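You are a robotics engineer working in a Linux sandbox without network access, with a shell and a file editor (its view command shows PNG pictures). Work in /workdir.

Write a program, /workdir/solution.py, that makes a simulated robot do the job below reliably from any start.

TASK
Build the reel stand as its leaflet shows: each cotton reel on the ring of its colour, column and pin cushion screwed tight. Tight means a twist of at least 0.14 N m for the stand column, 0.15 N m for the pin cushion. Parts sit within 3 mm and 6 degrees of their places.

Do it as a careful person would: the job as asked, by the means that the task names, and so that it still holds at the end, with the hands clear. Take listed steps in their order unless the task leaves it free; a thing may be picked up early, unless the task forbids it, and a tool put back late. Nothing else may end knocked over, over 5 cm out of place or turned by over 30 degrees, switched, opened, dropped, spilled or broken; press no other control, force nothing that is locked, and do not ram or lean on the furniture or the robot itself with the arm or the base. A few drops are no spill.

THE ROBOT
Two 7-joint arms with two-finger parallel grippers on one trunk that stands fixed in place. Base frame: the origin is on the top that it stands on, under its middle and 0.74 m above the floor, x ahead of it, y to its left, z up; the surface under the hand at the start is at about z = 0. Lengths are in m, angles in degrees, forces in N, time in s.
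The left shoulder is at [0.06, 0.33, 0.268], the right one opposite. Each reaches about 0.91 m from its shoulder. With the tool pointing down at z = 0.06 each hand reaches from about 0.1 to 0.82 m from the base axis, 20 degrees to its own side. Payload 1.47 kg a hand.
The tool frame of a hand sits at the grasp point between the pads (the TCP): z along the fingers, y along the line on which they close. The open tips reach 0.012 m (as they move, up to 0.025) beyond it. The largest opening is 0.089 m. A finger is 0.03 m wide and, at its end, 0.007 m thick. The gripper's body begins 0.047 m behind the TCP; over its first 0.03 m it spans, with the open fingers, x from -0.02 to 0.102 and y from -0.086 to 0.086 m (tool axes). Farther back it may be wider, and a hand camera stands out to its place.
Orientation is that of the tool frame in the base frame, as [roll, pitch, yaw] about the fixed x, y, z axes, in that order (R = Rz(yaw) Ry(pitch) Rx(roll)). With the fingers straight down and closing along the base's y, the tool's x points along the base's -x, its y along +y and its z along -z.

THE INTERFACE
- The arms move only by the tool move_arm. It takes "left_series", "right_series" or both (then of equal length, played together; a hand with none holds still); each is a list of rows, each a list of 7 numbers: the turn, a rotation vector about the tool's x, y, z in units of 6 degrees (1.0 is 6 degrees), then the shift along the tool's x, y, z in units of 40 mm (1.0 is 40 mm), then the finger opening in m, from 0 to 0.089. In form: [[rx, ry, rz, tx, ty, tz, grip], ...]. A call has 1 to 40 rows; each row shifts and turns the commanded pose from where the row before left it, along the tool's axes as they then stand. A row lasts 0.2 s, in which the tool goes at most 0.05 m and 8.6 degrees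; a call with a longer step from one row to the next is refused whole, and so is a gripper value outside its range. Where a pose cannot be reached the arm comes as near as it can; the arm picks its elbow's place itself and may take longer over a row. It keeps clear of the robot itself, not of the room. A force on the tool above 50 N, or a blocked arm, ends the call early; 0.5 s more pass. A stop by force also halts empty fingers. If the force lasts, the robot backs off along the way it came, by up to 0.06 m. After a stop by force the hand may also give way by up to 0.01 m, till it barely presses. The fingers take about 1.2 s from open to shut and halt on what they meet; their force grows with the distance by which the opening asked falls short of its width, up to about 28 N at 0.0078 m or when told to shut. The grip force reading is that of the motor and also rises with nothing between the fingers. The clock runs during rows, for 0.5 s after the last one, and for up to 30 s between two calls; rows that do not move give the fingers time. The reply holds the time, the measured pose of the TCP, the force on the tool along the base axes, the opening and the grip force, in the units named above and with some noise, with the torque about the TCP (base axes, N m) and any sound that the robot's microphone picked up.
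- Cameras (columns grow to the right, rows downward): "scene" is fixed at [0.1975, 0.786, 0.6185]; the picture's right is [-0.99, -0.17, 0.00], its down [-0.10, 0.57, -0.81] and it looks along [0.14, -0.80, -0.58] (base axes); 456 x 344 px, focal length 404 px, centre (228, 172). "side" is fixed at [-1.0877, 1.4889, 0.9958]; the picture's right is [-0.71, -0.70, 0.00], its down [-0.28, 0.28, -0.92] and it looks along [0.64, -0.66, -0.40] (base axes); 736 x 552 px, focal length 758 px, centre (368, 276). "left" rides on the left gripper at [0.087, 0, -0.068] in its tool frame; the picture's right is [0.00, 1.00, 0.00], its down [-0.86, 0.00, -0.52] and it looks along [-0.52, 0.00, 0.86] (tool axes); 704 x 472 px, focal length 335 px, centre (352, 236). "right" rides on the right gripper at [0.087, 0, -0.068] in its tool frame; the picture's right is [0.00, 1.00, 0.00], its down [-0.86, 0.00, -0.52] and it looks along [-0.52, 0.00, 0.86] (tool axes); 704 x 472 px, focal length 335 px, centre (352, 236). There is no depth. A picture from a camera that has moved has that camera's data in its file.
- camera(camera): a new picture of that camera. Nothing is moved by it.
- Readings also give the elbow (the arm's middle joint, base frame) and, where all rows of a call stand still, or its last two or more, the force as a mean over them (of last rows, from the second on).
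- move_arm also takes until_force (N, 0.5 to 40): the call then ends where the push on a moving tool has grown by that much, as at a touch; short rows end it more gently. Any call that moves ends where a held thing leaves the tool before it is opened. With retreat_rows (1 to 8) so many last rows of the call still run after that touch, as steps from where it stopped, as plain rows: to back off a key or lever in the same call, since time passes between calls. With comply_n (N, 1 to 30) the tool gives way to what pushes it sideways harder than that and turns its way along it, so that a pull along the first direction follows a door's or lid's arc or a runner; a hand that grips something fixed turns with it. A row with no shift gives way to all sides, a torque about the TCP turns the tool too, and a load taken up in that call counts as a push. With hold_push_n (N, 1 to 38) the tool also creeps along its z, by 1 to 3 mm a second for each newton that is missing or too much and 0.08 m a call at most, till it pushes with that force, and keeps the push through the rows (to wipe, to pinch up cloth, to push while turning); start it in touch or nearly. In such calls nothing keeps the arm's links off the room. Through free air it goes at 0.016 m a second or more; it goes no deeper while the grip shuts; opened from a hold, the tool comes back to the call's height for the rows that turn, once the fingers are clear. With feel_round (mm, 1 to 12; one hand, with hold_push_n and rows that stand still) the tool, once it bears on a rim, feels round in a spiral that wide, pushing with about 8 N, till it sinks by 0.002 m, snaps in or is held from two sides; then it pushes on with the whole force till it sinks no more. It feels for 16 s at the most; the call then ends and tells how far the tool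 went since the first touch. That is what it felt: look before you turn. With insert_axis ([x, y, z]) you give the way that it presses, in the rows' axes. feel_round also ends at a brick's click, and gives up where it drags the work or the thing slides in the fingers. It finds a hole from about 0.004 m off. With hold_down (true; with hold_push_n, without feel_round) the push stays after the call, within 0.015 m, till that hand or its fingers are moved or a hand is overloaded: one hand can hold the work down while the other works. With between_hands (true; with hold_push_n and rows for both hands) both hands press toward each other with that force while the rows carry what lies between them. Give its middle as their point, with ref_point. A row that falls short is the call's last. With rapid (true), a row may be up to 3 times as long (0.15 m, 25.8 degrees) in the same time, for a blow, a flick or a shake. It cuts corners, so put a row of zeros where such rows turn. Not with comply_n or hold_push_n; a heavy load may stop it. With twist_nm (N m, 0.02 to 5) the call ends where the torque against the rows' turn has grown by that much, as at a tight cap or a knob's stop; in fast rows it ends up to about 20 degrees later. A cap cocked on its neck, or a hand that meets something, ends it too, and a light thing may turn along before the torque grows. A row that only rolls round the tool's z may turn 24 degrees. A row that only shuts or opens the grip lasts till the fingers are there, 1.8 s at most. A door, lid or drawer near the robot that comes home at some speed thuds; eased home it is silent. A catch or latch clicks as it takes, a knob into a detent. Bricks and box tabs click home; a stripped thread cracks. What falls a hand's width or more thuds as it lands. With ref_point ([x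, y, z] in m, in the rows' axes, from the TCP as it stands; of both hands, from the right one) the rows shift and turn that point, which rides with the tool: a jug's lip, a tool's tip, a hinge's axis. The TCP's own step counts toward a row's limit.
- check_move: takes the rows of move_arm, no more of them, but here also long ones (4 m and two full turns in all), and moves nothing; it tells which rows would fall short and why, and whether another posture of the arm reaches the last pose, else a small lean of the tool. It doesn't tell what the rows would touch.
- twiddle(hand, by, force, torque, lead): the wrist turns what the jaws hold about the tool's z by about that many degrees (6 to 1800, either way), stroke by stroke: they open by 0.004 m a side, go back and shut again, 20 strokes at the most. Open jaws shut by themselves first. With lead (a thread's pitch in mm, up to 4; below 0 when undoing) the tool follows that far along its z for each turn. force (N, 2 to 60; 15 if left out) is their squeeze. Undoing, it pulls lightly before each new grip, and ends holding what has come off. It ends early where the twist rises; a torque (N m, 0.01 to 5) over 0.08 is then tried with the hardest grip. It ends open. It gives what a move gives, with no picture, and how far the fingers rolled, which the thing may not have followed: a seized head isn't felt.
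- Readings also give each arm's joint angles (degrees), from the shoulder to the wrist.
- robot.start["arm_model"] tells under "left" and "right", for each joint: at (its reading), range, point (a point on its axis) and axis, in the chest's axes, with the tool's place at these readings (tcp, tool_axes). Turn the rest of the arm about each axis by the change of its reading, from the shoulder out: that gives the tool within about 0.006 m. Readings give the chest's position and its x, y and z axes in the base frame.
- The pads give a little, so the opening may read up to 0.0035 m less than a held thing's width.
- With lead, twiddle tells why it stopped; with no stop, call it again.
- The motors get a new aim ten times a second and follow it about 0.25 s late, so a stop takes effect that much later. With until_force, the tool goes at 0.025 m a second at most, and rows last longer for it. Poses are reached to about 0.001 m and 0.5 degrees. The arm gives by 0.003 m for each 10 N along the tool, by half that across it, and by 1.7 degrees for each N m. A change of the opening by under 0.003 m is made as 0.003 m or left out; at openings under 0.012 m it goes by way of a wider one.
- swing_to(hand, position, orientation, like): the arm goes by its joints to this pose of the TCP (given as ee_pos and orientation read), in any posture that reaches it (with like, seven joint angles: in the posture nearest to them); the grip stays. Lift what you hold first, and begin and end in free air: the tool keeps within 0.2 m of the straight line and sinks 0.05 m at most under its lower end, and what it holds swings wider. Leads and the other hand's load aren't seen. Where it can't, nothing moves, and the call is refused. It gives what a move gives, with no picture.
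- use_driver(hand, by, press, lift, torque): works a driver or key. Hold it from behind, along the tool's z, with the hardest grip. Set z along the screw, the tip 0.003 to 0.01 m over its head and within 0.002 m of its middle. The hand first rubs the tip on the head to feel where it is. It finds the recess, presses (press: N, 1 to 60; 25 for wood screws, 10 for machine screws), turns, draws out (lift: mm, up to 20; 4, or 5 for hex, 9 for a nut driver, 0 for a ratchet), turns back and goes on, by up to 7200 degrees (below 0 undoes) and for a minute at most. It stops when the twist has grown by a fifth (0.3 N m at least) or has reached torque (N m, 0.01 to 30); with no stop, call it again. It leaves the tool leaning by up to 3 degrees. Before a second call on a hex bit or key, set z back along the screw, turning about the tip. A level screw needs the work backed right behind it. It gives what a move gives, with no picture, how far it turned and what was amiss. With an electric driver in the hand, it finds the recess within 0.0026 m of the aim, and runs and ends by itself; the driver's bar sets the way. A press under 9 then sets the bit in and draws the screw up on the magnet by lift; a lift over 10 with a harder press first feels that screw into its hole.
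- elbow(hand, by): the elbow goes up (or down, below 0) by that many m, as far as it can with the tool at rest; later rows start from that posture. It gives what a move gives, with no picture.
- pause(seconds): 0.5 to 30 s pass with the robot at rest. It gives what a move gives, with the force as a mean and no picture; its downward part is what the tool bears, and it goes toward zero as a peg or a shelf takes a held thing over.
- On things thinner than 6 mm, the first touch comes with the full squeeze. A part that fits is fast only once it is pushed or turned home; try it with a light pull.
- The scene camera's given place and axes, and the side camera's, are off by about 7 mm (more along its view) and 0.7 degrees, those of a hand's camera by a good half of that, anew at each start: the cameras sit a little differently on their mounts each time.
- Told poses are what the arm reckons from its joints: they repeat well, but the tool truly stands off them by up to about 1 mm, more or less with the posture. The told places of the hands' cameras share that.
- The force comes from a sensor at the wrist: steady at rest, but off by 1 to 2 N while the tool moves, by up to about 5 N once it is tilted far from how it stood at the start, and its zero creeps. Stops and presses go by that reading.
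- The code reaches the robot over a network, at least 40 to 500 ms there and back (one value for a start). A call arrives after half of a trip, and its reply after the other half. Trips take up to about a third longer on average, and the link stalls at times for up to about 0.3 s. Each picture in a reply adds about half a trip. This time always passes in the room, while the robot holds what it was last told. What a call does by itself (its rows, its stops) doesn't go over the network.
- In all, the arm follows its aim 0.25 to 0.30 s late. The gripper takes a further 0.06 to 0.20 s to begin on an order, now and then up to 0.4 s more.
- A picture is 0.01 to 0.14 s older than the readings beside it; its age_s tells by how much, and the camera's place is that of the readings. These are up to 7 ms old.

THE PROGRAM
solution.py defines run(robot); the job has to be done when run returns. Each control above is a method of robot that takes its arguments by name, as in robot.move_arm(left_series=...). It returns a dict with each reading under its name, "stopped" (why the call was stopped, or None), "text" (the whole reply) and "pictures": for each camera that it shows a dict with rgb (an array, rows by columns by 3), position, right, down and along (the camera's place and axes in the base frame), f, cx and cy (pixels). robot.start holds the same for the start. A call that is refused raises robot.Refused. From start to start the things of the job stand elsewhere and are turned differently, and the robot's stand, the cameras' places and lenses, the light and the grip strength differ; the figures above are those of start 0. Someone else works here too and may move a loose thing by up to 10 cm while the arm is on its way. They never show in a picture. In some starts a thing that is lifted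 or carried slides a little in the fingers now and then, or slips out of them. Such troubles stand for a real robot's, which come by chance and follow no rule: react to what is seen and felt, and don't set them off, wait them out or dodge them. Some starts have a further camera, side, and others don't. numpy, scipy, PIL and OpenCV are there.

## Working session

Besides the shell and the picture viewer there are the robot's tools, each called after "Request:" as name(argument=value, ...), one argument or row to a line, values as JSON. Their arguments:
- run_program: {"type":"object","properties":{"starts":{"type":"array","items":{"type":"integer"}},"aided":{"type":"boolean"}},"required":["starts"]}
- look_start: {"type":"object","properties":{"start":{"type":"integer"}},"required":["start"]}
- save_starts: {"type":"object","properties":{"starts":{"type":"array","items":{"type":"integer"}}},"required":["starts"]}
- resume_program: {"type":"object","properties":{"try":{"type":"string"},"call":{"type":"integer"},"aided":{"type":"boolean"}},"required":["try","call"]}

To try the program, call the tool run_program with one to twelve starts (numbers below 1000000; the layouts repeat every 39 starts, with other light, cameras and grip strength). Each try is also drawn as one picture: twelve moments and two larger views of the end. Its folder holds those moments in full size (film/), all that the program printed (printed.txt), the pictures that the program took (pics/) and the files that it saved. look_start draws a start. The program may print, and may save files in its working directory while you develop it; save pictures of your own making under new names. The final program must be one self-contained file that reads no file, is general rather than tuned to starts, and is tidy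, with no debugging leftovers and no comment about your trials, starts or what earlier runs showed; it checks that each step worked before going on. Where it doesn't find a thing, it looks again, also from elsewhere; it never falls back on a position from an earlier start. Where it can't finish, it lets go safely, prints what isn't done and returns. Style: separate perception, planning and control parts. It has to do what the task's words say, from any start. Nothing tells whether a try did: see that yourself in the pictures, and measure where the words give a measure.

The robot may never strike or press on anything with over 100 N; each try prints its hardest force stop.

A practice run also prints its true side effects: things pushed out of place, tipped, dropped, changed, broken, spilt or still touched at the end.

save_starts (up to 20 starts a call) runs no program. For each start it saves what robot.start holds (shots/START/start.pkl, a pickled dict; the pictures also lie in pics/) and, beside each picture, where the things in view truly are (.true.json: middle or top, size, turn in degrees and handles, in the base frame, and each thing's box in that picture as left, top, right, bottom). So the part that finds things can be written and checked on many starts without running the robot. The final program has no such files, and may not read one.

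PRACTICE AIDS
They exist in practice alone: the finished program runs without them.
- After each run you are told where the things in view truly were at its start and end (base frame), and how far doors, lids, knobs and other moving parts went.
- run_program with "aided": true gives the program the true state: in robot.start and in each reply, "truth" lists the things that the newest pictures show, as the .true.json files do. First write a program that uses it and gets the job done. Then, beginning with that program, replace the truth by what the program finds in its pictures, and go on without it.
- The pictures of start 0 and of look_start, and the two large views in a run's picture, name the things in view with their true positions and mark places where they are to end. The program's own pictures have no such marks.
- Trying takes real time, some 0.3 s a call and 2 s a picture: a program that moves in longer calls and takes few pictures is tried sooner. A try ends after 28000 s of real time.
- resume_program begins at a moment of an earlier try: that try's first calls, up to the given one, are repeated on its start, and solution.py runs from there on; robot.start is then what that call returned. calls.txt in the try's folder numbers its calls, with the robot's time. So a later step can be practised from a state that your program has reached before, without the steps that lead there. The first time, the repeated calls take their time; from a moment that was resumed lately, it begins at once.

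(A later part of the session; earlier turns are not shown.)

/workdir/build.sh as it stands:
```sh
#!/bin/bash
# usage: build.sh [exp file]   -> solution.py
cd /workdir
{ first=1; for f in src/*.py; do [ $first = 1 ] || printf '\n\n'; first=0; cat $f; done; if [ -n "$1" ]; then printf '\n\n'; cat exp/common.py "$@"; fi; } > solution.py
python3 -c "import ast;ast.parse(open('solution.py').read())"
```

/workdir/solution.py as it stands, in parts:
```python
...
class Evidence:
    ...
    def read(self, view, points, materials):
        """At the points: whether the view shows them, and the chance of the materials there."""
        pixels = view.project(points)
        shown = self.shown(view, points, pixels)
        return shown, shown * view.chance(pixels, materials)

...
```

```bash
cd /workdir && cut -c1-200 runs/029_start520/log.txt | grep -v "inhand\|onmate\|foot \[" | head -70
```

```text
 1148 c8 p2 find green reel [0, 1] (374.8,14.3,60.3) m 0.67 err(0.8,0.3,0.3) tilt 51/50
 1148 c8 p2 PLAN green reel (374.8,14.3,60.3) t51 az86 -> (0, 'left', 'cost 9.0 lean 17 open 0.044') dt 5
 1158 c12 p3 confirmed green reel err(0.9,0.3,0.1) tilt 51/50 m 0.65
 1166 c15 p3 shut left (378.9,32.2,81.8) op 0.0300
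 1180 c22 p4   reply left ['until_force'] (353.1,-165.4,58.9) op 0.0300 F [-0.6 -1.5  0.8] stopped in row 15 (left hand): TOUCH
 1197 c33 p6 find green reel [4, 5] (353.1,-161.7,30.7) m 0.62 err(0.1,0.3,-0.3) tilt 1/0
 1197 c33 p6 PLAN green reel (353.1,-161.7,30.7) t0 az0 -> (None, 'right', 'cost 1.2 lean 0 open 0.044') dt 0
 1200 c36 p7 confirmed green reel err(0.2,0.1,-0.2) tilt 0/0 m 0.57
 1208 c39 p7 shut right (353.2,-162.1,58.5) op 0.0288
 1230 c49 p9   reply right ['until_force'] (390.7,5.9,84.7) op 0.0288 F [-0.2  0.   0.7] stopped in row 6 (right hand): TOUCH
 1230 c49 p9 press_home True z over seat (-0.7,0.5,0.0)
 1237 c54 p10 is_home green reel True
 1240 c55 p10 END cpu 12
```

```bash
cd /workdir && ./build.sh && cp -r src src_ctx10 && awk 'length>120{print FILENAME":"FNR": "length}' src/*.py | wc -l && awk 'length>125{print FILENAME":"FNR": "length}' src/*.py; python3 - <<'E'
import ast,re,collections
src=open('/workdir/solution.py').read(); t=ast.parse(src)
names=collections.Counter(re.findall(r'[A-Za-z_]\w*',src))
defs=set()
for n in ast.walk(t):
    if isinstance(n,(ast.FunctionDef,ast.ClassDef)): defs.add(n.name)
    elif isinstance(n,ast.Name) and isinstance(n.ctx,ast.Store): defs.add(n.id)
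    elif isinstance(n,ast.Attribute) and isinstance(n.ctx,ast.Store): defs.add(n.attr)
    elif isinstance(n,ast.alias): defs.add((n.asname or n.name).split('.')[-1])
print('used once:',[d for d in defs if names[d]<2])
# unused locals/args per function
for f in ast.walk(t):
    if isinstance(f,ast.FunctionDef):
        st={n.id for n in ast.walk(f) if isinstance(n,ast.Name) and isinstance(n.ctx,ast.Store)}|{a.arg for a in f.args.args}
        ld={n.id for n in ast.walk(f) if isinstance(n,ast.Name) and isinstance(n.ctx,ast.Load)}
        u=st-ld-{'_','self'}
        if u: print(f.name,u)
E
```

```text
40
src/c1_edges.py:74: 130
src/c2_find.py:51: 127
src/e1_plan.py:148: 126
src/e2_grasp.py:275: 126
src/e2_grasp.py:304: 128
src/e2_grasp.py:319: 126
src/e2_grasp.py:328: 126
src/e2_grasp.py:393: 126
src/g_look.py:84: 129
src/g_look.py:153: 135
src/h_handle.py:106: 128
src/h_handle.py:144: 127
used once: ['__getitem__']
foot_edges {'_eye', '_foot'}
board_edges {'_board', '_eye'}
block_edges {'_eye', '_block'}
leaflet_edges {'_eye', '_leaflet'}
shown {'points'}
shown {'pixels'}
```

```bash
cd /workdir && cat src/c0_view.py src/c1_edges.py
```

```text
# =============================================================================
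# Perception: pictures and the materials in them
# =============================================================================

# A colour is (log red/green, log blue/green, log brightness). Sheen and shade spread a material
# along a line in the first two: its pale end, its pure end, the line's width, the range of
# brightness and how common the material is.
COLOUR_LINES = {
    "wood": ((0.12, -0.16), (0.29, -0.45), 0.035, (4.1, 5.5), 1.0),
    "red": ((0.24, 0.05), (0.93, 0.03), 0.06, (3.5, 5.4), 0.7),
    "yellow": ((0.13, -0.36), (0.18, -0.91), 0.04, (3.8, 5.4), 0.5),
    "green": ((-0.19, -0.15), (-0.40, -0.38), 0.045, (3.4, 5.0), 0.4),
    "blue": ((-0.16, 0.22), (-0.34, 0.43), 0.035, (3.5, 5.2), 0.4),
    "purple": ((0.06, 0.16), (0.31, 0.45), 0.05, (3.4, 5.2), 0.4),
    "dark": ((0.17, -0.06), (0.37, -0.27), 0.04, (3.4, 4.8), 1.0),
    "grey": ((-0.01, 0.01), (0.03, -0.04), 0.028, (4.0, 5.6), 0.5),
    "hole": ((-0.05, 0.05), (0.25, -0.25), 0.12, (2.0, 3.2), 2.0),
    "table": ((-0.08, 0.02), (-0.17, -0.09), 0.025, (3.9, 5.4), 2.0),
    "felt": ((-0.05, 0.08), (-0.11, 0.15), 0.02, (3.9, 5.4), 2.0),
}
MATERIALS = tuple(COLOUR_LINES)


class Palette:
    """A table of how likely each material is for each colour."""

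    LOW, CELL, COUNT = np.float32([-0.7, -1.2, 2.0]), np.float32([0.0125, 0.0125, 0.25]), (150, 150, 15)

    def __init__(self):
        colours = self.LOW + (grid(*map(np.arange, self.COUNT)) + 0.5) * self.CELL
        noise = 1.2 * np.exp(-colours[:, 2])
        densities = []
        for pale, pure, width, (dim, bright), share in COLOUR_LINES.values():
            width = np.hypot(width, noise)
            off = rod_distance(colours[:, :2], pale, pure, 0) / width
            beyond = np.maximum(0, np.maximum(dim - colours[:, 2], colours[:, 2] - bright)) / 0.2
            area = width * (2.5 * width + np.linalg.norm(np.subtract(pure, pale)))
            densities.append(share / area * (1 + (off ** 2 + beyond ** 2) / 8) ** -5)
        total = np.sum(densities, 0) + 0.3
        self.chances = np.float32(np.transpose(densities) / total[:, None])
        self.log_density = np.log(total)

    def cells(self, colours):
        cells = np.clip(((colours - self.LOW) / self.CELL).astype(np.int32), 0, np.int32(self.COUNT) - 1)
        return (cells[..., 0] * self.COUNT[1] + cells[..., 1]) * self.COUNT[2] + cells[..., 2]

    def cast_of(self, colours):
        """The colour cast whose removal makes the colours most like the known materials."""
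        cast = np.zeros(3)
        for step in (0.02, 0.004):
            casts = cast + step * grid(np.arange(-9, 10), np.arange(-9, 10), [0])
            cast = casts[np.argmax([self.log_density[self.cells(colours - each)].mean() for each in casts])]
        return np.float32(cast)


PALETTE = Palette()


@dataclass(eq=False)
class Camera:
    """What is known of a hand's camera."""
    mount: np.ndarray = field(default_factory=CAMERA_MOUNT.copy)
    cast: np.ndarray = field(default_factory=lambda: np.zeros(3, np.float32))


class View:
    """One picture from a hand's camera."""

    def __init__(self, picture, camera, tool, opening, robot_hulls=()):
        self.camera, self.tool, self.opening, self.robot_hulls = camera, tool, opening, list(robot_hulls)
        self.focal, self.centre = picture["f"], np.array([picture["cx"], picture["cy"]])
        self.rgb = picture["rgb"]
        self.size = np.array(self.rgb.shape[1::-1])
        smooth = cv2.GaussianBlur(self.rgb.astype(np.float32), (0, 0), 0.7)
        self.colours = smooth @ np.float32([[0.33, 1.2, 0.6], [0.33, -1.2, 0.6], [0.33, 0, -1.2]])
        self.slant = self._slant()
        self.classify()

    def _slant(self):
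        """At each pixel the cosine and sine of twice the direction across an edge, fading where there is none."""
        soft = cv2.GaussianBlur(self.colours, (0, 0), 0.8)
        across, down = (cv2.Sobel(soft, cv2.CV_32F, *order, scale=1 / 8) for order in ((1, 0), (0, 1)))
        doubled = np.dstack([(across ** 2 - down ** 2).sum(-1), (2 * across * down).sum(-1)])
        return cv2.GaussianBlur(doubled / ((across ** 2 + down ** 2).sum(-1, keepdims=True) + 4.0 ** 2), (0, 0), 0.7)

    def log_colours(self):
        logs = np.log(cv2.GaussianBlur(self.rgb.astype(np.float32), (0, 0), 0.9) + 8)
        return logs @ np.float32([[1, 0, 1 / 3], [-1, -1, 1 / 3], [0, 1, 1 / 3]])

    def classify(self):
        self.cells = PALETTE.cells(self.log_colours() - self.camera.cast)

    @property
    def pose(self):
        return self.tool @ self.camera.mount

    @property
    def eye(self):
        return self.pose[:3, 3]

    def project(self, points):
        local = carry(inverse(self.pose), points)
        return self.focal * local[..., :2] / np.maximum(local[..., 2:], MM) + self.centre

    def colours_at(self, pixels):
        return cv2.remap(self.colours, np.float32(pixels - 0.5), None, cv2.INTER_LINEAR,
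                         borderMode=cv2.BORDER_REPLICATE)

    def lookup(self, image, pixels):
        columns, rows = (np.clip(pixels[..., k], 0, self.size[k] - 1).astype(np.intp) for k in (0, 1))
        return image[rows, columns]

    def chance(self, pixels, material):
        return PALETTE.chances[self.lookup(self.cells, pixels), material]

    def sees(self, points, occluders=()):
        """Which points lie in the picture, hidden neither by the fingers nor by the occluders."""
        pixels = self.project(points)
        seen = ((pixels > 4) & (pixels < self.size - 4)).all(-1)
        local, eye = carry(inverse(self.tool), points), self.camera.mount[:3, 3]
        for low, high in finger_boxes(self.opening):
            seen &= ~ray_hits_box(eye, local, low, high)
        eye = self.eye
        for thing in occluders:
            if seen.any():
                seen[seen] = ~thing.hides(eye, points[seen])
        return seen

    def finger_hulls(self):
        return [carry(self.tool, grid(*box.T)) for box in finger_boxes(self.opening)]

    def clear_of(self, hulls):
        """Mask of the pixels that show none of these convex bodies."""
        mask = np.zeros(self.size[::-1], np.uint8)
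        mask[2:-2, 2:-2] = 1
        for corners in hulls:
            corners = corners[carry(inverse(self.pose), corners)[:, 2] > 10 * MM]
            if len(corners) > 2:
                outline = cv2.convexHull(np.int32(np.clip(self.project(corners), -9000, 9000)))
                cv2.fillConvexPoly(mask, outline, 0)
        return cv2.erode(mask, np.ones((3, 3), np.uint8))


def balance_colours(camera, views):
    colours = np.vstack([view.log_colours()[5:view.size[1] * 6 // 10:13, 5::17].reshape(-1, 3) for view in views])
    camera.cast = PALETTE.cast_of(colours)
    for view in views:
        view.classify()
# =============================================================================
# Perception: fitting a thing's outline to the edges in pictures
# =============================================================================

@dataclass
class Edges:
    """Points of a thing where a picture should show an edge."""
    points: np.ndarray
    tangents: np.ndarray
    inward: np.ndarray
    material: np.ndarray

    def __getitem__(self, keep):
        return Edges(*(values[keep] for values in vars(self).values()))

    @staticmethod
    def join(pieces):
        return Edges(*(np.concatenate(values) for values in zip(*(vars(piece).values() for piece in pieces))))


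def spokes(radius, spacing):
    angles = np.linspace(0, 2 * np.pi, int(np.clip(2 * np.pi * radius / spacing, 12, 120)), endpoint=False)
    return np.column_stack([np.cos(angles), np.sin(angles), 0 * angles])


def circle_edges(centre, radius, material, spacing=3 * MM):
    out = spokes(radius, spacing)
    return Edges(centre + radius * out, np.cross(UP, out), -out, np.full(len(out), MATERIALS.index(material)))


def turned_edges(part, eye, spacing=2 * MM):
    """Silhouette, rims and material borders of a turned part, seen from a point of its own frame."""
    shape, pieces = part.shape, []
    corners, runs, normals = shape.outline, shape.runs, shape.normals
    materials = [MATERIALS.index(name) for name in part.materials]
    off_axis, azimuth = max(np.hypot(eye[0], eye[1]), 1e-6), np.arctan2(eye[1], eye[0])
    for k, (radius, height) in enumerate(corners):
        if normals[k, 0] > 0.1:
            count = max(1, int(np.linalg.norm(runs[k]) / spacing))
            r, h = (corners[k] + (np.arange(count)[:, None] + 0.5) / count * runs[k]).T
            cosine = (r - normals[k, 1] / normals[k, 0] * (eye[2] - h)) / off_axis
            r, h, swing = r[abs(cosine) < 1], h[abs(cosine) < 1], np.arccos(cosine[abs(cosine) < 1])
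            for side in (-1, 1):
                out = np.column_stack([np.cos(azimuth + side * swing), np.sin(azimuth + side * swing), 0 * r])
                pieces.append(Edges(r[:, None] * out + h[:, None] * UP, unit(runs[k, 0] * out + runs[k, 1] * UP),
                                    -normals[k, 0] * out - normals[k, 1] * UP, np.full(len(r), materials[k])))
        if radius > 0:
            out = spokes(radius, spacing)
            points = radius * out + height * UP
            below, above = (((n[0] * out + n[1] * UP) * (eye - points)).sum(1) > 0 for n in normals[[k - 1, k]])
            ridge = runs[k] @ normals[k - 1] < -0.7 * np.linalg.norm(runs[k])
            keep = below | above if ridge or materials[k - 1] != materials[k] else below ^ above
            use_above = above & ~(below & (materials[k - 1] < materials[k]))
            into = np.where(use_above[:, None], runs[k], -runs[k - 1])
            pieces.append(Edges(points, np.cross(UP, out), unit(into[:, :1] * out + into[:, 1:] * UP),
                                np.where(use_above, materials[k], materials[k - 1]))[keep])
    edges = Edges.join(pieces)
    ray = edges.points[:, None] + np.geomspace(MM, 2 * shape.bound, 20)[:, None] * unit(eye - edges.points)[:, None]
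    return edges[shape.distance(ray).min(1) > -0.5 * MM]


def foot_edges(_foot, _eye):
    return Edges.join([circle_edges(ring_place(colour), RING_RADIUS, colour) for colour in COLOURS])


def placed_edges(part, place, eye, spacing=2 * MM):
    """The edges of a part that has this place in the frame of the eye."""
    edges, back = turned_edges(part, carry(inverse(place), eye), spacing), place[:3, :3].T
    return Edges(carry(place, edges.points), edges.tangents @ back, edges.inward @ back, edges.material)


def stand_edges(fitted):
    """The outline of the foot with these parts on it."""
    return lambda foot, eye: Edges.join([foot_edges(foot, eye)] + [placed_edges(part, part.seat, eye, 3 * MM) for part in fitted])


def polygon_edges(corners, material):
    corners = np.asarray(corners, float)
    return Edges.join([line_edges(start, end, unit(corners.mean(0) - (start + end) / 2), material)
                       for start, end in zip(corners, np.roll(corners, -1, 0))])


def rectangle(half_x, half_y, z):
    return np.array([[-1, -1, 1], [1, -1, 1], [1, 1, 1], [-1, 1, 1]]) * [half_x, half_y, z]


def board_edges(_board, _eye):
    return polygon_edges(rectangle(*(BOARD_SIZE[:2] / 2 - BOARD_FRAME), BOARD_SIZE[2]), "felt")


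def block_edges(_block, _eye):
    return polygon_edges(rectangle(*(BLOCK_SIZE[:2] / 2), BLOCK_SIZE[2]), "wood")


def leaflet_edges(_leaflet, _eye):
    return polygon_edges(LEAFLET_FACE, "grey")


def line_edges(start, end, inward, material, spacing=5 * MM):
    points = np.linspace(start, end, int(np.linalg.norm(np.subtract(end, start)) / spacing) + 2)[1:-1]
    return Edges(points, np.tile(unit(np.subtract(end, start)), (len(points), 1)),
                 np.tile(inward, (len(points), 1)), np.full(len(points), MATERIALS.index(material)))


def find_edges(view, body, edges, reach):
    """Search across each expected edge, up to reach pixels: its normal, offset and strength."""
    points = carry(body, edges.points)
    pixels = view.project(points)
    along = unit(view.project(points + 0.1 * MM * edges.tangents @ body[:3, :3].T) - pixels)
    normals = along @ [[0, 1], [-1, 0]]
    inward = view.project(points + 0.1 * MM * edges.inward @ body[:3, :3].T) - pixels
    normals *= np.where((normals * inward).sum(1, keepdims=True) > 0, -1, 1)
    step = 0.5 if reach <= 4 else 1.0
    half = int(2 / step)
    offsets = np.arange(-reach - 2, reach + 2 + step / 2, step)
    probes = pixels[:, None] + offsets[:, None] * normals[:, None]
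    colours = sum(view.colours_at(probes + k * along[:, None]) for k in (-1, 0, 1)) / 3
    chances = view.chance(probes, edges.material[:, None])
    count = len(offsets) - 2 * half

    def fall(values, span):
        return sum(values[:, half - k:half - k + count] - values[:, half + k:half + k + count]
                   for k in range(1, span + 1)) / span

    contrast = np.linalg.norm(fall(colours, half // 2), axis=-1)
    offsets = offsets[half:-half]
    merit = np.sqrt(contrast) * (0.35 + fall(chances, half)) * np.exp(-0.5 * (offsets / reach) ** 2)
    peaks = np.zeros_like(contrast, bool)
    peaks[:, 1:-1] = (contrast[:, 1:-1] >= contrast[:, :-2]) & (contrast[:, 1:-1] > contrast[:, 2:])
    best = np.clip(np.where(peaks, merit, -1).argmax(1), 1, count - 2)
    rows = np.arange(len(best))
    before, here, after = (contrast[rows, best + k] for k in (-1, 0, 1))
    fine = np.clip(0.5 * (before - after) / np.minimum(before - 2 * here + after, -1e-6), -0.5, 0.5)
    strength = np.clip(merit[rows, best] / 4, 0, 1) * peaks[rows, best]
    return normals, offsets[best] + step * fine, strength


def visible_edges(view, thing, body, outline, occluders):
    eye = carry(inverse(body), view.eye)
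    edges = outline(thing, eye)
    return edges[view.sees(carry(body, edges.points), occluders)]


def edge_equations(view, body, edges, reach):
    """Pixel offsets to the edges found, their weights, and their derivatives by body and camera."""
    normals, offsets, strength = find_edges(view, body, edges, reach)
    local = carry(inverse(view.pose) @ body, edges.points)
    by_point = view.focal / local[:, 2:] * np.column_stack([normals, -(normals * local[:, :2]).sum(1) / local[:, 2]])
    in_body = by_point @ (view.pose[:3, :3].T @ body[:3, :3])
    by_body = np.hstack([in_body, np.cross(edges.points, in_body)])
    by_camera = -np.hstack([by_point, np.cross(local, by_point)])
    return offsets, strength, by_body, by_camera


@dataclass
class Fit:
    """A fitted pose, the share and number of edges that bear it out, and how far it is off in units of the spread."""
    pose: np.ndarray
    support: float
    count: int
    strain: float = 0.0


def fit_outline(views, thing, outline, spread, reaches=(8, 5, 3, 2, 2), occluders=(), camera=None, start=(0,) * 6):
    """Move a thing, beginning with the start step, until its outline lies on the edges in the views.

    spread is how far it may be off; like start, six figures in its own axes, in mm and degrees.
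    All edges may seem a little too far out or in. With a camera, its mount is corrected as well."""
    units = np.repeat([MM, np.radians(1)], 3)
    sigma = np.concatenate([np.maximum(spread, 1e-3) * units, [0.8], np.repeat([8, 0.7], 3) * units])[:13 if camera else 7]
    total = np.pad(start * units, (0, len(sigma) - 6))
    body = nudged(thing.pose, total[:6])
    views = [view for view in views if not isinstance(thing, Part) or view.sees(thing.hull()).any()]
    for reach in reaches:
        seen = [(view, visible_edges(view, thing, body, outline, occluders)) for view in views]
        rows = [edge_equations(view, body, edges, reach) for view, edges in seen if len(edges.points)]
        if not rows:
            return Fit(body, 0.0, 0)
        offsets, strength, by_body, by_camera = (np.concatenate(column) for column in zip(*rows))
        jacobian = np.column_stack([by_body, np.ones(len(offsets)), by_camera])[:, :len(sigma)]
        step, total[6] = np.zeros(len(sigma)), 0
        for scale in np.geomspace(reach, max(0.5, reach / 5), 6):
            weights = 0.5 * strength / (1 + ((offsets - jacobian @ step) / scale) ** 2) ** 2
            step = np.linalg.solve((jacobian.T * weights) @ jacobian + np.diag(sigma ** -2),
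                                   (jacobian.T * weights) @ offsets - total / sigma ** 2)
        total += step
        body = nudged(body, step[:6])
        if camera:
            camera.mount = nudged(camera.mount, step[7:])
    support = strength * (np.abs(offsets - jacobian @ step) < 0.9)
    return Fit(body, float(support.mean()), len(support), float(np.linalg.norm(total[:6] / sigma[:6])))
```

```bash
cd /workdir && cat src/c2_find.py src/d_kin.py
```

```text
# =============================================================================
# Perception: finding the board, the block, the leaflet and the foot
# =============================================================================

TABLE_AREA = np.array([[-0.06, -0.70], [0.72, 0.66]])
WIDE_AREA = np.array([[-0.16, -0.82], [0.86, 0.82]])


def area_round(point, reach):
    return point[:2] + [[-reach], [reach]]


class Evidence:
    """Views, less the pixels that show the robot or things that are known already."""

    def __init__(self, views, known=()):
        self.views, hulls = list(views), [thing.hull() for thing in known]
        self.masks = {view: view.clear_of(view.finger_hulls() + view.robot_hulls + hulls) for view in self.views}

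    def shown(self, view, points, pixels):
        return view.lookup(self.masks[view], pixels)

    def read(self, view, points, materials):
        """At the points: whether the view shows them, and the chance of the materials there."""
        pixels = view.project(points)
        shown = self.shown(view, points, pixels)
        return shown, shown * view.chance(pixels, materials)

    def read_edges(self, view, points, tangents):
        """At the points: whether the view shows them, and how clearly an edge runs along the tangents."""
        pixels = view.project(points)
        shown = self.shown(view, points, pixels)
        x, y = np.moveaxis(unit(view.project(points + MM * tangents) - pixels), -1, 0)
        slant = view.lookup(view.slant, pixels)
        return shown, shown * (slant[..., 0] * (y * y - x * x) - slant[..., 1] * 2 * x * y)

    def showing(self, point, radius):
        """The views that may show something within the radius of the point."""
        around = point + radius * np.vstack([np.zeros(3), np.eye(3), -np.eye(3)])
        return [view for view in self.views if self.shown(view, around, view.project(around)).any()]

    def peaks(self, material, height, size, area, count, scene=None):
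        """Places in the area where the views agree on a patch of the material."""
        cell = 4 * MM
        xs, ys = (np.arange(low, high, cell) for low, high in area.T)
        points = grid(xs, ys, [height])
        shown, chances = np.sum([self.read(view, points, MATERIALS.index(material)) for view in self.views], 0)
        inner, outer = (ndimage.gaussian_filter((chances / (shown + 1)).reshape(len(xs), len(ys)), width * size / cell)
                        for width in (0.7, 2.5))
        patches = inner - 0.9 * outer
        tops = ((patches == ndimage.maximum_filter(patches, 7)) * patches).ravel() * (scene.likelihood(points) if scene else 1)
        order = np.argsort(-tops)[:count]
        return points[order[tops[order] > 0.015]]


class LayeredEvidence(Evidence):
    """Views in which known things hide only what lies behind them; slower, but right amid other things."""

    def __init__(self, views, known=()):
        self.views, self.known = list(views), list(known)

    def shown(self, view, points, pixels):
        return view.sees(points.reshape(-1, 3), self.known).reshape(points.shape[:-1])


def climb(score, starts, spread, rounds=6, tries=40):
    """Improve each start by ever smaller random steps; the best figures of all, and their score."""
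    random = np.random.default_rng(0)
    starts = np.array(starts, float)
    for k in range(rounds):
        steps = random.normal(size=(len(starts), tries, starts.shape[1])) * spread * 0.62 ** k
        steps[:, 0] = 0
        candidates = starts[:, None] + steps
        scores = score(candidates.reshape(-1, starts.shape[1])).reshape(len(starts), tries)
        starts, best = candidates[np.arange(len(starts)), scores.argmax(1)], scores.max(1)
        keep = np.argsort(-best)[:max(2, len(starts) // 2)]
        starts, best = starts[keep], best[keep]
    return starts[0], float(best[0])


def find_pattern(evidence, pattern, starts, spread):
    """The level pose in which a pattern best explains the views; starts are x, y, z and turn."""
    points, materials, weights = (np.concatenate(column) for column in zip(*(
        (spots, np.full(len(spots), MATERIALS.index(name)), np.full(len(spots), weight / len(spots)))
        for spots, name, weight in pattern)))

    def score(figures):
        turns = Rotation.from_euler("z", figures[:, 3:], degrees=True).as_matrix()
        world = figures[:, None, :3] + points @ turns.transpose(0, 2, 1)
        shown, chances = np.sum([evidence.read(view, world, materials) for view in evidence.views], 0)
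        return chances @ weights / (shown @ np.maximum(weights, 0) + 0.25)

    starts = np.array(starts, float)
    if not len(starts):
        return pose(), 0.0
    best, quality = climb(score, starts[np.argsort(-score(starts))[:6]], spread, rounds=7)
    return pose(best[:3], turn(UP, best[3])), quality


def border(corners, count):
    """As many points on each side of a polygon, so that its short sides count as much as its long ones."""
    return np.vstack([np.linspace(start, end, count + 2)[1:-1] for start, end in zip(corners, np.roll(corners, -1, 0))])


def find_board(evidence):
    half = BOARD_SIZE[:2] / 2
    pattern = [(border(rectangle(*(half - inset), BOARD_SIZE[2]), 10), name, weight) for inset, name, weight in
               ((0.011, "felt", 0.4), (0.022, "felt", 0.3), (0.05, "felt", 0.3), (0, "felt", -0.3), (-0.012, "felt", -0.2))]
    spots = evidence.peaks("felt", BOARD_SIZE[2], 0.12, TABLE_AREA, 1)
    starts = [(x + dx, y + dy, 0, yaw) for x, y, _ in spots
              for dx, dy, yaw in grid([-0.03, 0, 0.03], np.linspace(-0.3, 0.3, 41), range(-30, 31, 6))]
    place, quality = find_pattern(evidence, pattern, starts, [0.015, 0.02, 0, 3])
    return Box(place, BOARD_SIZE), quality


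def find_block(evidence, board):
    half, top = BLOCK_SIZE[:2] / 2, BLOCK_SIZE[2]
    area = np.array([board.hull().min(0), board.hull().max(0)])[:, :2]
    pattern = [(border(rectangle(*(half - 4 * MM), top), 9), "wood", 0.6),
               (grid([0], PIN_SPACING * np.arange(-2, 3), top + np.array([0.015, 0.03, 0.045])), "wood", 0.4),
               (border(rectangle(*(half + 6 * MM), top), 7), "wood", -0.5)]
    starts = [(x, y + dy, BOARD_SIZE[2], bearing(board.pose[:3, 0]))
              for x, y, _ in evidence.peaks("wood", BOARD_SIZE[2] + top, 0.03, area, 4)
              for dy in np.linspace(-0.06, 0.06, 7)]
    place, quality = find_pattern(evidence, pattern, starts, [0.01, 0.015, 0, 3])
    return Box(place, BLOCK_SIZE), quality


def find_leaflet(evidence, board):
    def on_face(across, up):
        return np.array([LEAFLET_FACE[0] * [1, 0, 1] + y * EY + s * unit(LEAFLET_FACE[3] - LEAFLET_FACE[0])
                         for y, s in grid(across, up)])

    half = LEAFLET_SIZE[1] / 2
    along, rising = np.linspace(-half + 0.01, half - 0.01, 21), np.linspace(0.01, 0.12, 8)
    pattern = [(on_face(along, [0.005, 0.014]), "grey", 0.6), (on_face([0.006 - half, half - 0.006], rising), "grey", 0.4),
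               (on_face(along, [-0.008]), "grey", -0.5), (on_face([-0.008 - half, half + 0.008], rising), "grey", -0.4)]
    starts = [(*carry(board.pose, [BOARD_SIZE[0] / 2 + x, y, 0]), bearing(board.pose[:3, 0]))
              for x, y in grid(np.arange(0, 0.12, 0.01), np.arange(-0.2, 0.21, 0.02))]
    place, quality = find_pattern(evidence, pattern, starts, [0.008, 0.015, 0, 3])
    return Leaflet(place), quality


def best_fitting(views, guesses, outline):
    """Of the guesses at a thing that lies flat, the one that the views bear out best, with its outline fitted."""
    fits = [(fit_outline(views, guess, outline, [6, 6, 0, 0, 0, 2]), guess) for guess in guesses if guess]
    fit, guess = max(fits, key=lambda each: each[0].support * each[0].count)
    return replace(guess, pose=fit.pose)


def find_foot(evidence, area=TABLE_AREA):
    ring = spokes(1, 0.8)
    pattern = [(ring_place(colour) + 0.7 * RING_RADIUS * ring, colour, 0.14) for colour in COLOURS]
    pattern.append((0.025 * ring + FOOT_TOP * UP, "dark", 0.3))
    starts = [(*(spot - turn(UP, yaw) @ ring_place(colour))[:2], BOARD_SIZE[2], yaw) for colour in ("yellow", "red", "blue")
              for spot in evidence.peaks(colour, BOARD_SIZE[2] + FOOT_TOP, 0.012, area, 3) for yaw in range(0, 360, 10)]
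    place, quality = find_pattern(evidence, pattern, starts, [0.005, 0.005, 0.002, 5])
    return Part("foot", place), quality
# =============================================================================
# Planning: kinematics
# =============================================================================

class Kinematics:
    """One arm's joints, worked out for many postures at once."""

    def __init__(self, model, chest):
        self.zero = np.radians(model["at"])
        self.limits = np.radians(model["range"])
        self.points = carry(chest, model["point"])
        self.axes = unit(model["axis"]) @ chest[:3, :3].T
        tool_axes = Rotation.from_matrix(np.transpose(model["tool_axes"])).as_matrix()
        self.tool = chest @ pose(model["tcp"], tool_axes)
        self.shoulder = self.points[1]
        self.cross = np.array([np.cross(np.eye(3), axis) for axis in self.axes])
        self.link_of, self.link_spheres = self._skin()

    def _skin(self):
        p, a = self.points, self.axes
        wrist_end = p[6] - 0.09 * self.tool[:3, 2]
        forearm = p[4] + ((p[3] - p[4]) @ a[4]) * a[4]
        pieces = [(0, spheres([p[1] - 0.035 * a[1], p[1] + 0.035 * a[1]], 0.058)),
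                  (1, spheres(np.linspace(p[1], p[2], 5)[1:], 0.065)),
                  (2, spheres([p[3] - 0.045 * a[3], p[3] + 0.045 * a[3]], 0.06)),
                  (3, spheres(np.linspace(forearm, p[4], 6)[:-1], 0.055)),
                  (4, spheres([p[4] - 0.04 * a[5], p[4] + 0.04 * a[5]], 0.052)),
                  (5, spheres([wrist_end, (wrist_end + p[6]) / 2], 0.048))]
        return (np.concatenate([[link] * len(s) for link, s in pieces]),
                np.vstack([s for _, s in pieces]))

    def links(self, joints):
        """Each link's displacement from the model's posture: (postures, 7, 4, 4)."""
        change = (np.atleast_2d(joints) - self.zero)[..., None, None]
        spin = np.eye(3) + np.sin(change) * self.cross + (1 - np.cos(change)) * (self.cross @ self.cross)
        moves = np.zeros(spin.shape[:2] + (4, 4))
        moves[..., :3, :3], moves[..., 3, 3] = spin, 1
        moves[..., :3, 3] = self.points - np.einsum("njab,jb->nja", spin, self.points)
        for j in range(1, 7):
            moves[:, j] = moves[:, j - 1] @ moves[:, j]
        return moves

    def tools(self, joints):
        return self.links(joints)[:, 6] @ self.tool

    def body(self, joints):
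        """Spheres that cover the arm: (postures, spheres, 4)."""
        moves = self.links(joints)[:, self.link_of]
        centres = np.einsum("nsab,sb->nsa", moves[..., :3, :3], self.link_spheres[:, :3]) + moves[..., :3, 3]
        radii = np.broadcast_to(self.link_spheres[:, 3:], centres.shape[:2] + (1,))
        return np.concatenate([centres, radii], -1)

    def _jacobian(self, joints):
        moves = self.links(joints)
        tools = moves[:, 6] @ self.tool
        axes = np.einsum("njab,jb->nja", moves[..., :3, :3], self.axes)
        points = np.einsum("njab,jb->nja", moves[..., :3, :3], self.points) + moves[..., :3, 3]
        linear = np.cross(axes, tools[:, None, :3, 3] - points)
        return tools, np.concatenate([linear, 0.3 * axes], -1).transpose(0, 2, 1)

    def solve(self, targets, seeds, rounds=40, margin=np.radians(6)):
        """Postures near the seeds that reach the targets, and which of them do."""
        joints = np.array(seeds, float)
        low, high = self.limits[:, 0] + margin, self.limits[:, 1] - margin
        for _ in range(rounds + 1):
            joints = np.clip(joints, low, high)
            tools, jacobian = self._jacobian(joints)
            spin = Rotation.from_matrix(targets[..., :3, :3] @ tools[:, :3, :3].transpose(0, 2, 1))
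            error = np.hstack([targets[..., :3, 3] - tools[:, :3, 3], 0.3 * spin.as_rotvec()])
            miss = np.linalg.norm(error, axis=1)
            if miss.max() < 2e-4:
                break
            pull = np.einsum("nij,ni->nj", jacobian, error)
            pinned = ((joints <= low) & (pull < 0)) | ((joints >= high) & (pull > 0))
            jacobian = jacobian * ~pinned[:, None]
            damped = jacobian @ jacobian.transpose(0, 2, 1) + 4e-4 * np.eye(6)
            step = np.einsum("nij,ni->nj", jacobian, np.linalg.solve(damped, error[..., None])[..., 0])
            joints += step / np.maximum(1, np.abs(step).max(1, keepdims=True) / 0.35)
        return np.clip(joints, low, high), miss < 1e-3

    def seeds(self, target):
        """Elbow-up first guesses for a tool pose."""
        wrist = target[:3, 3] - 0.25 * target[:3, 2] - self.shoulder
        swivel = np.arctan2(wrist[1], wrist[0]) * np.sign(self.axes[0, 2])
        return np.array([[swivel - 0.8 * lean, bend, lean, 2.1, 0, 1.2, roll]
                         for lean, bend in ((0, 0.0), (0.9, 0.2), (-0.9, 0.2)) for roll in (-2.1, 0.0, 2.1)])

    def awkwardness(self, joints):
        """Low for postures with the elbow up, far from joint limits and singularities."""
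        joints = np.atleast_2d(joints)
        room = np.minimum(joints - self.limits[:, 0], self.limits[:, 1] - joints)
        _, jacobian = self._jacobian(joints)
        weakest = np.linalg.svd(jacobian, compute_uv=False)[:, -1]
        return ((np.clip(0.45 - room, 0, None) / 0.3) ** 2).sum(1) + 0.15 * (joints[:, 2] ** 2 + joints[:, 4] ** 2) \
            + (np.clip(0.12 - weakest, 0, None) / 0.05) ** 2

    @staticmethod
    def flipped(joints):
        """Postures with the wrist bent backward, to which the robot does not swing."""
        return (abs(joints[:, 4]) > 0.9) & (joints[:, 5] < 0.26)
```

```bash
cd /workdir && awk 'length>120{print FILENAME":"FNR":"$0}' src/*.py | sed 's/^src\///'
```

```text
b1_model.py:51:                     (13.7, 12.5, "dark"), (13.7, 77, "dark"), (14.7, 86, "dark"), (14.7, 92, "dark"), (3, 92, "yellow"),
b1_model.py:74:LEAFLET_FACE = np.array([[0, -0.21, 0.003], [0, 0.21, 0.003], [LEAFLET_LEAN, 0.21, 0.265], [LEAFLET_LEAN, -0.21, 0.265]])
b1_model.py:289:        return pose([*place[:2, 3], BOARD_SIZE[2] * (self.inside_board(place[:3, 3]) > 0)], axes_along(UP, place[:3, 0]))
c1_edges.py:74:    return lambda foot, eye: Edges.join([foot_edges(foot, eye)] + [placed_edges(part, part.seat, eye, 3 * MM) for part in fitted])
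c1_edges.py:170:    sigma = np.concatenate([np.maximum(spread, 1e-3) * units, [0.8], np.repeat([8, 0.7], 3) * units])[:13 if camera else 7]
c2_find.py:51:        tops = ((patches == ndimage.maximum_filter(patches, 7)) * patches).ravel() * (scene.likelihood(points) if scene else 1)
c2_find.py:108:               ((0.011, "felt", 0.4), (0.022, "felt", 0.3), (0.05, "felt", 0.3), (0, "felt", -0.3), (-0.012, "felt", -0.2))]
c2_find.py:136:    pattern = [(on_face(along, [0.005, 0.014]), "grey", 0.6), (on_face([0.006 - half, half - 0.006], rising), "grey", 0.4),
c2_find.py:155:    starts = [(*(spot - turn(UP, yaw) @ ring_place(colour))[:2], BOARD_SIZE[2], yaw) for colour in ("yellow", "red", "blue")
c3_parts.py:180:            guesses += [rest_near(evidence, scene, part, spot, tilt, 0.6 * size + 2 * MM) for tilt in REST_TILTS[part.kind]]
c3_parts.py:207:    trials = sorted((replace(part, pose=guess) for guess in guesses), key=lambda trial: -judge(views, trial, others))[:2]
c3_parts.py:233:    starts = np.column_stack([random.choice(middles, 160, p=weights / weights.sum()), unit(random.normal(size=(160, 3)))])
c3_parts.py:243:    One view tells little along its line of sight, so a slide or swivel is believed only if it explains it clearly better."""
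c3_parts.py:260:    """The same for a held part whose underside bears on something of a known height, which settles the line of sight."""
e1_plan.py:133:        """The postures that cut a swing into legs on which the tool keeps near a straight line, as the robot demands."""
e1_plan.py:148:        return list(raised[reached & (self.arm_gap(arm, raised) > 0) & (self.hand_gap(targets, arm.opening, [arm.load]) > 0)])
e2_grasp.py:73:        rotation = Rotation.align_vectors([place[:3, 2]], [tool[:3, :3] @ self.hold[:3, 2]])[0].as_matrix() @ tool[:3, :3]
e2_grasp.py:112:    """Grasps with which a part is moved as it lies: along its side, else by its ends or askew, for the fingers to square."""
e2_grasp.py:115:    for skew, side, depth, forward in grid(skews.get(part.kind, []), [1, -1], DEPTHS, MM * np.array([0, -5, 5, -10, 10])):
e2_grasp.py:231:        rolls = range(0, 360, 15) if part.tilt < 25 or part.tilt > 155 else (0, 180, -15, 15, 165, 195, -30, 30, 150, 210)
e2_grasp.py:241:        return self.reach(arm, self.free_tools(part, tight, grasp.tools(seat, range(0, 360, 15)), mates, lambda _: away))
e2_grasp.py:275:            if room[index] > part.shape.radius + 0.008 and all(np.linalg.norm(spots[index] - spot) > 0.06 for spot in chosen):
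e2_grasp.py:304:            thing.distance(carry(place, grid([0], [0], [0, 0.036, 0.072]))).min() for thing in scene.things(but=[pin])) > 0.025]
e2_grasp.py:319:            return options if options and (tilt is None or any(self.settings(part, grasp, place) for place in places)) else []
e2_grasp.py:328:                place = pick and (self.to_seat(arm, part, grasp) if tilt is None else self.to_floor(arm, part, grasp, places))
e2_grasp.py:346:        """Onto the stand if the part can well be taken as it must be held there, else to a better place on the board."""
e2_grasp.py:389:        height = max(part.hull()[:, 2].min(), self.scene.board.top_under(part.middle - backs[:, None] * way, 0.02).max())
e2_grasp.py:393:            tools = pose([*part.at(share * part.shape.height)[:2], height + 1.5 * MM], turn(UP, bearing(way))) @ PUSHING_TOOLS
e2_grasp.py:403:        """Those tool poses at which the shut hand can come down, go by the shift and rise again, with their clearance."""
e2_grasp.py:445:        plans = [Plan(arm, grasp, reach, reach.cost) for arm in self.space.arms.values() for grasp in top_grasps(part)[:2]
g_look.py:11:LOOSE_PARTS = [("dish", ""), ("column", ""), ("cushion", "")] + [("reel", colour) for colour in COLOURS] + [("thimble", "")]
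g_look.py:84:            for tool, joints, azimuth in islice(self.planner.viewpoints(arm, target, distance, elevations, azimuths, ignore), 4):
g_look.py:127:            if len(close) < 2 or min(fit_outline([view], foot, foot_edges, [0] * 6, (2,)).support for view in close) < 0.5:
g_look.py:153:        return fit_outline(views, replace(foot, pose=self.scene.levelled(fit.pose)), outline, [2, 2, 0, 0, 0, 2], (5, 3, 2, 2), hiding)
g_look.py:156:        """Refit the stand if the views cover its place; if it is not there, search them for it. True if it has moved."""
g_look.py:237:        for place, match in sorted([find_part(views, self.scene, part, WIDE_AREA), find_on_mates(views, self.scene, part)],
h_handle.py:106:            arm.glide(arm.grasp.aligned(arm.aim, scene.seat(part, fitting.entry + 12 * MM)), step=0.005, rest=1, until_force=10)
h_handle.py:144:        if np.linalg.norm(np.cross((arm.pose - coaxial)[:3, 3], part.axis)) > 1.2 * MM or separation(arm.pose, coaxial)[1] > 2:
h_handle.py:230:                part.pose = rest_pose(part.shape, self.scene, carry(arm.pose @ arm.grasp.hold, part.shape.middle), 0, 90)
i_build.py:43:        """Move the nearest loose neighbour of a part that is hard to take, else the part itself. False if neither can be."""
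```

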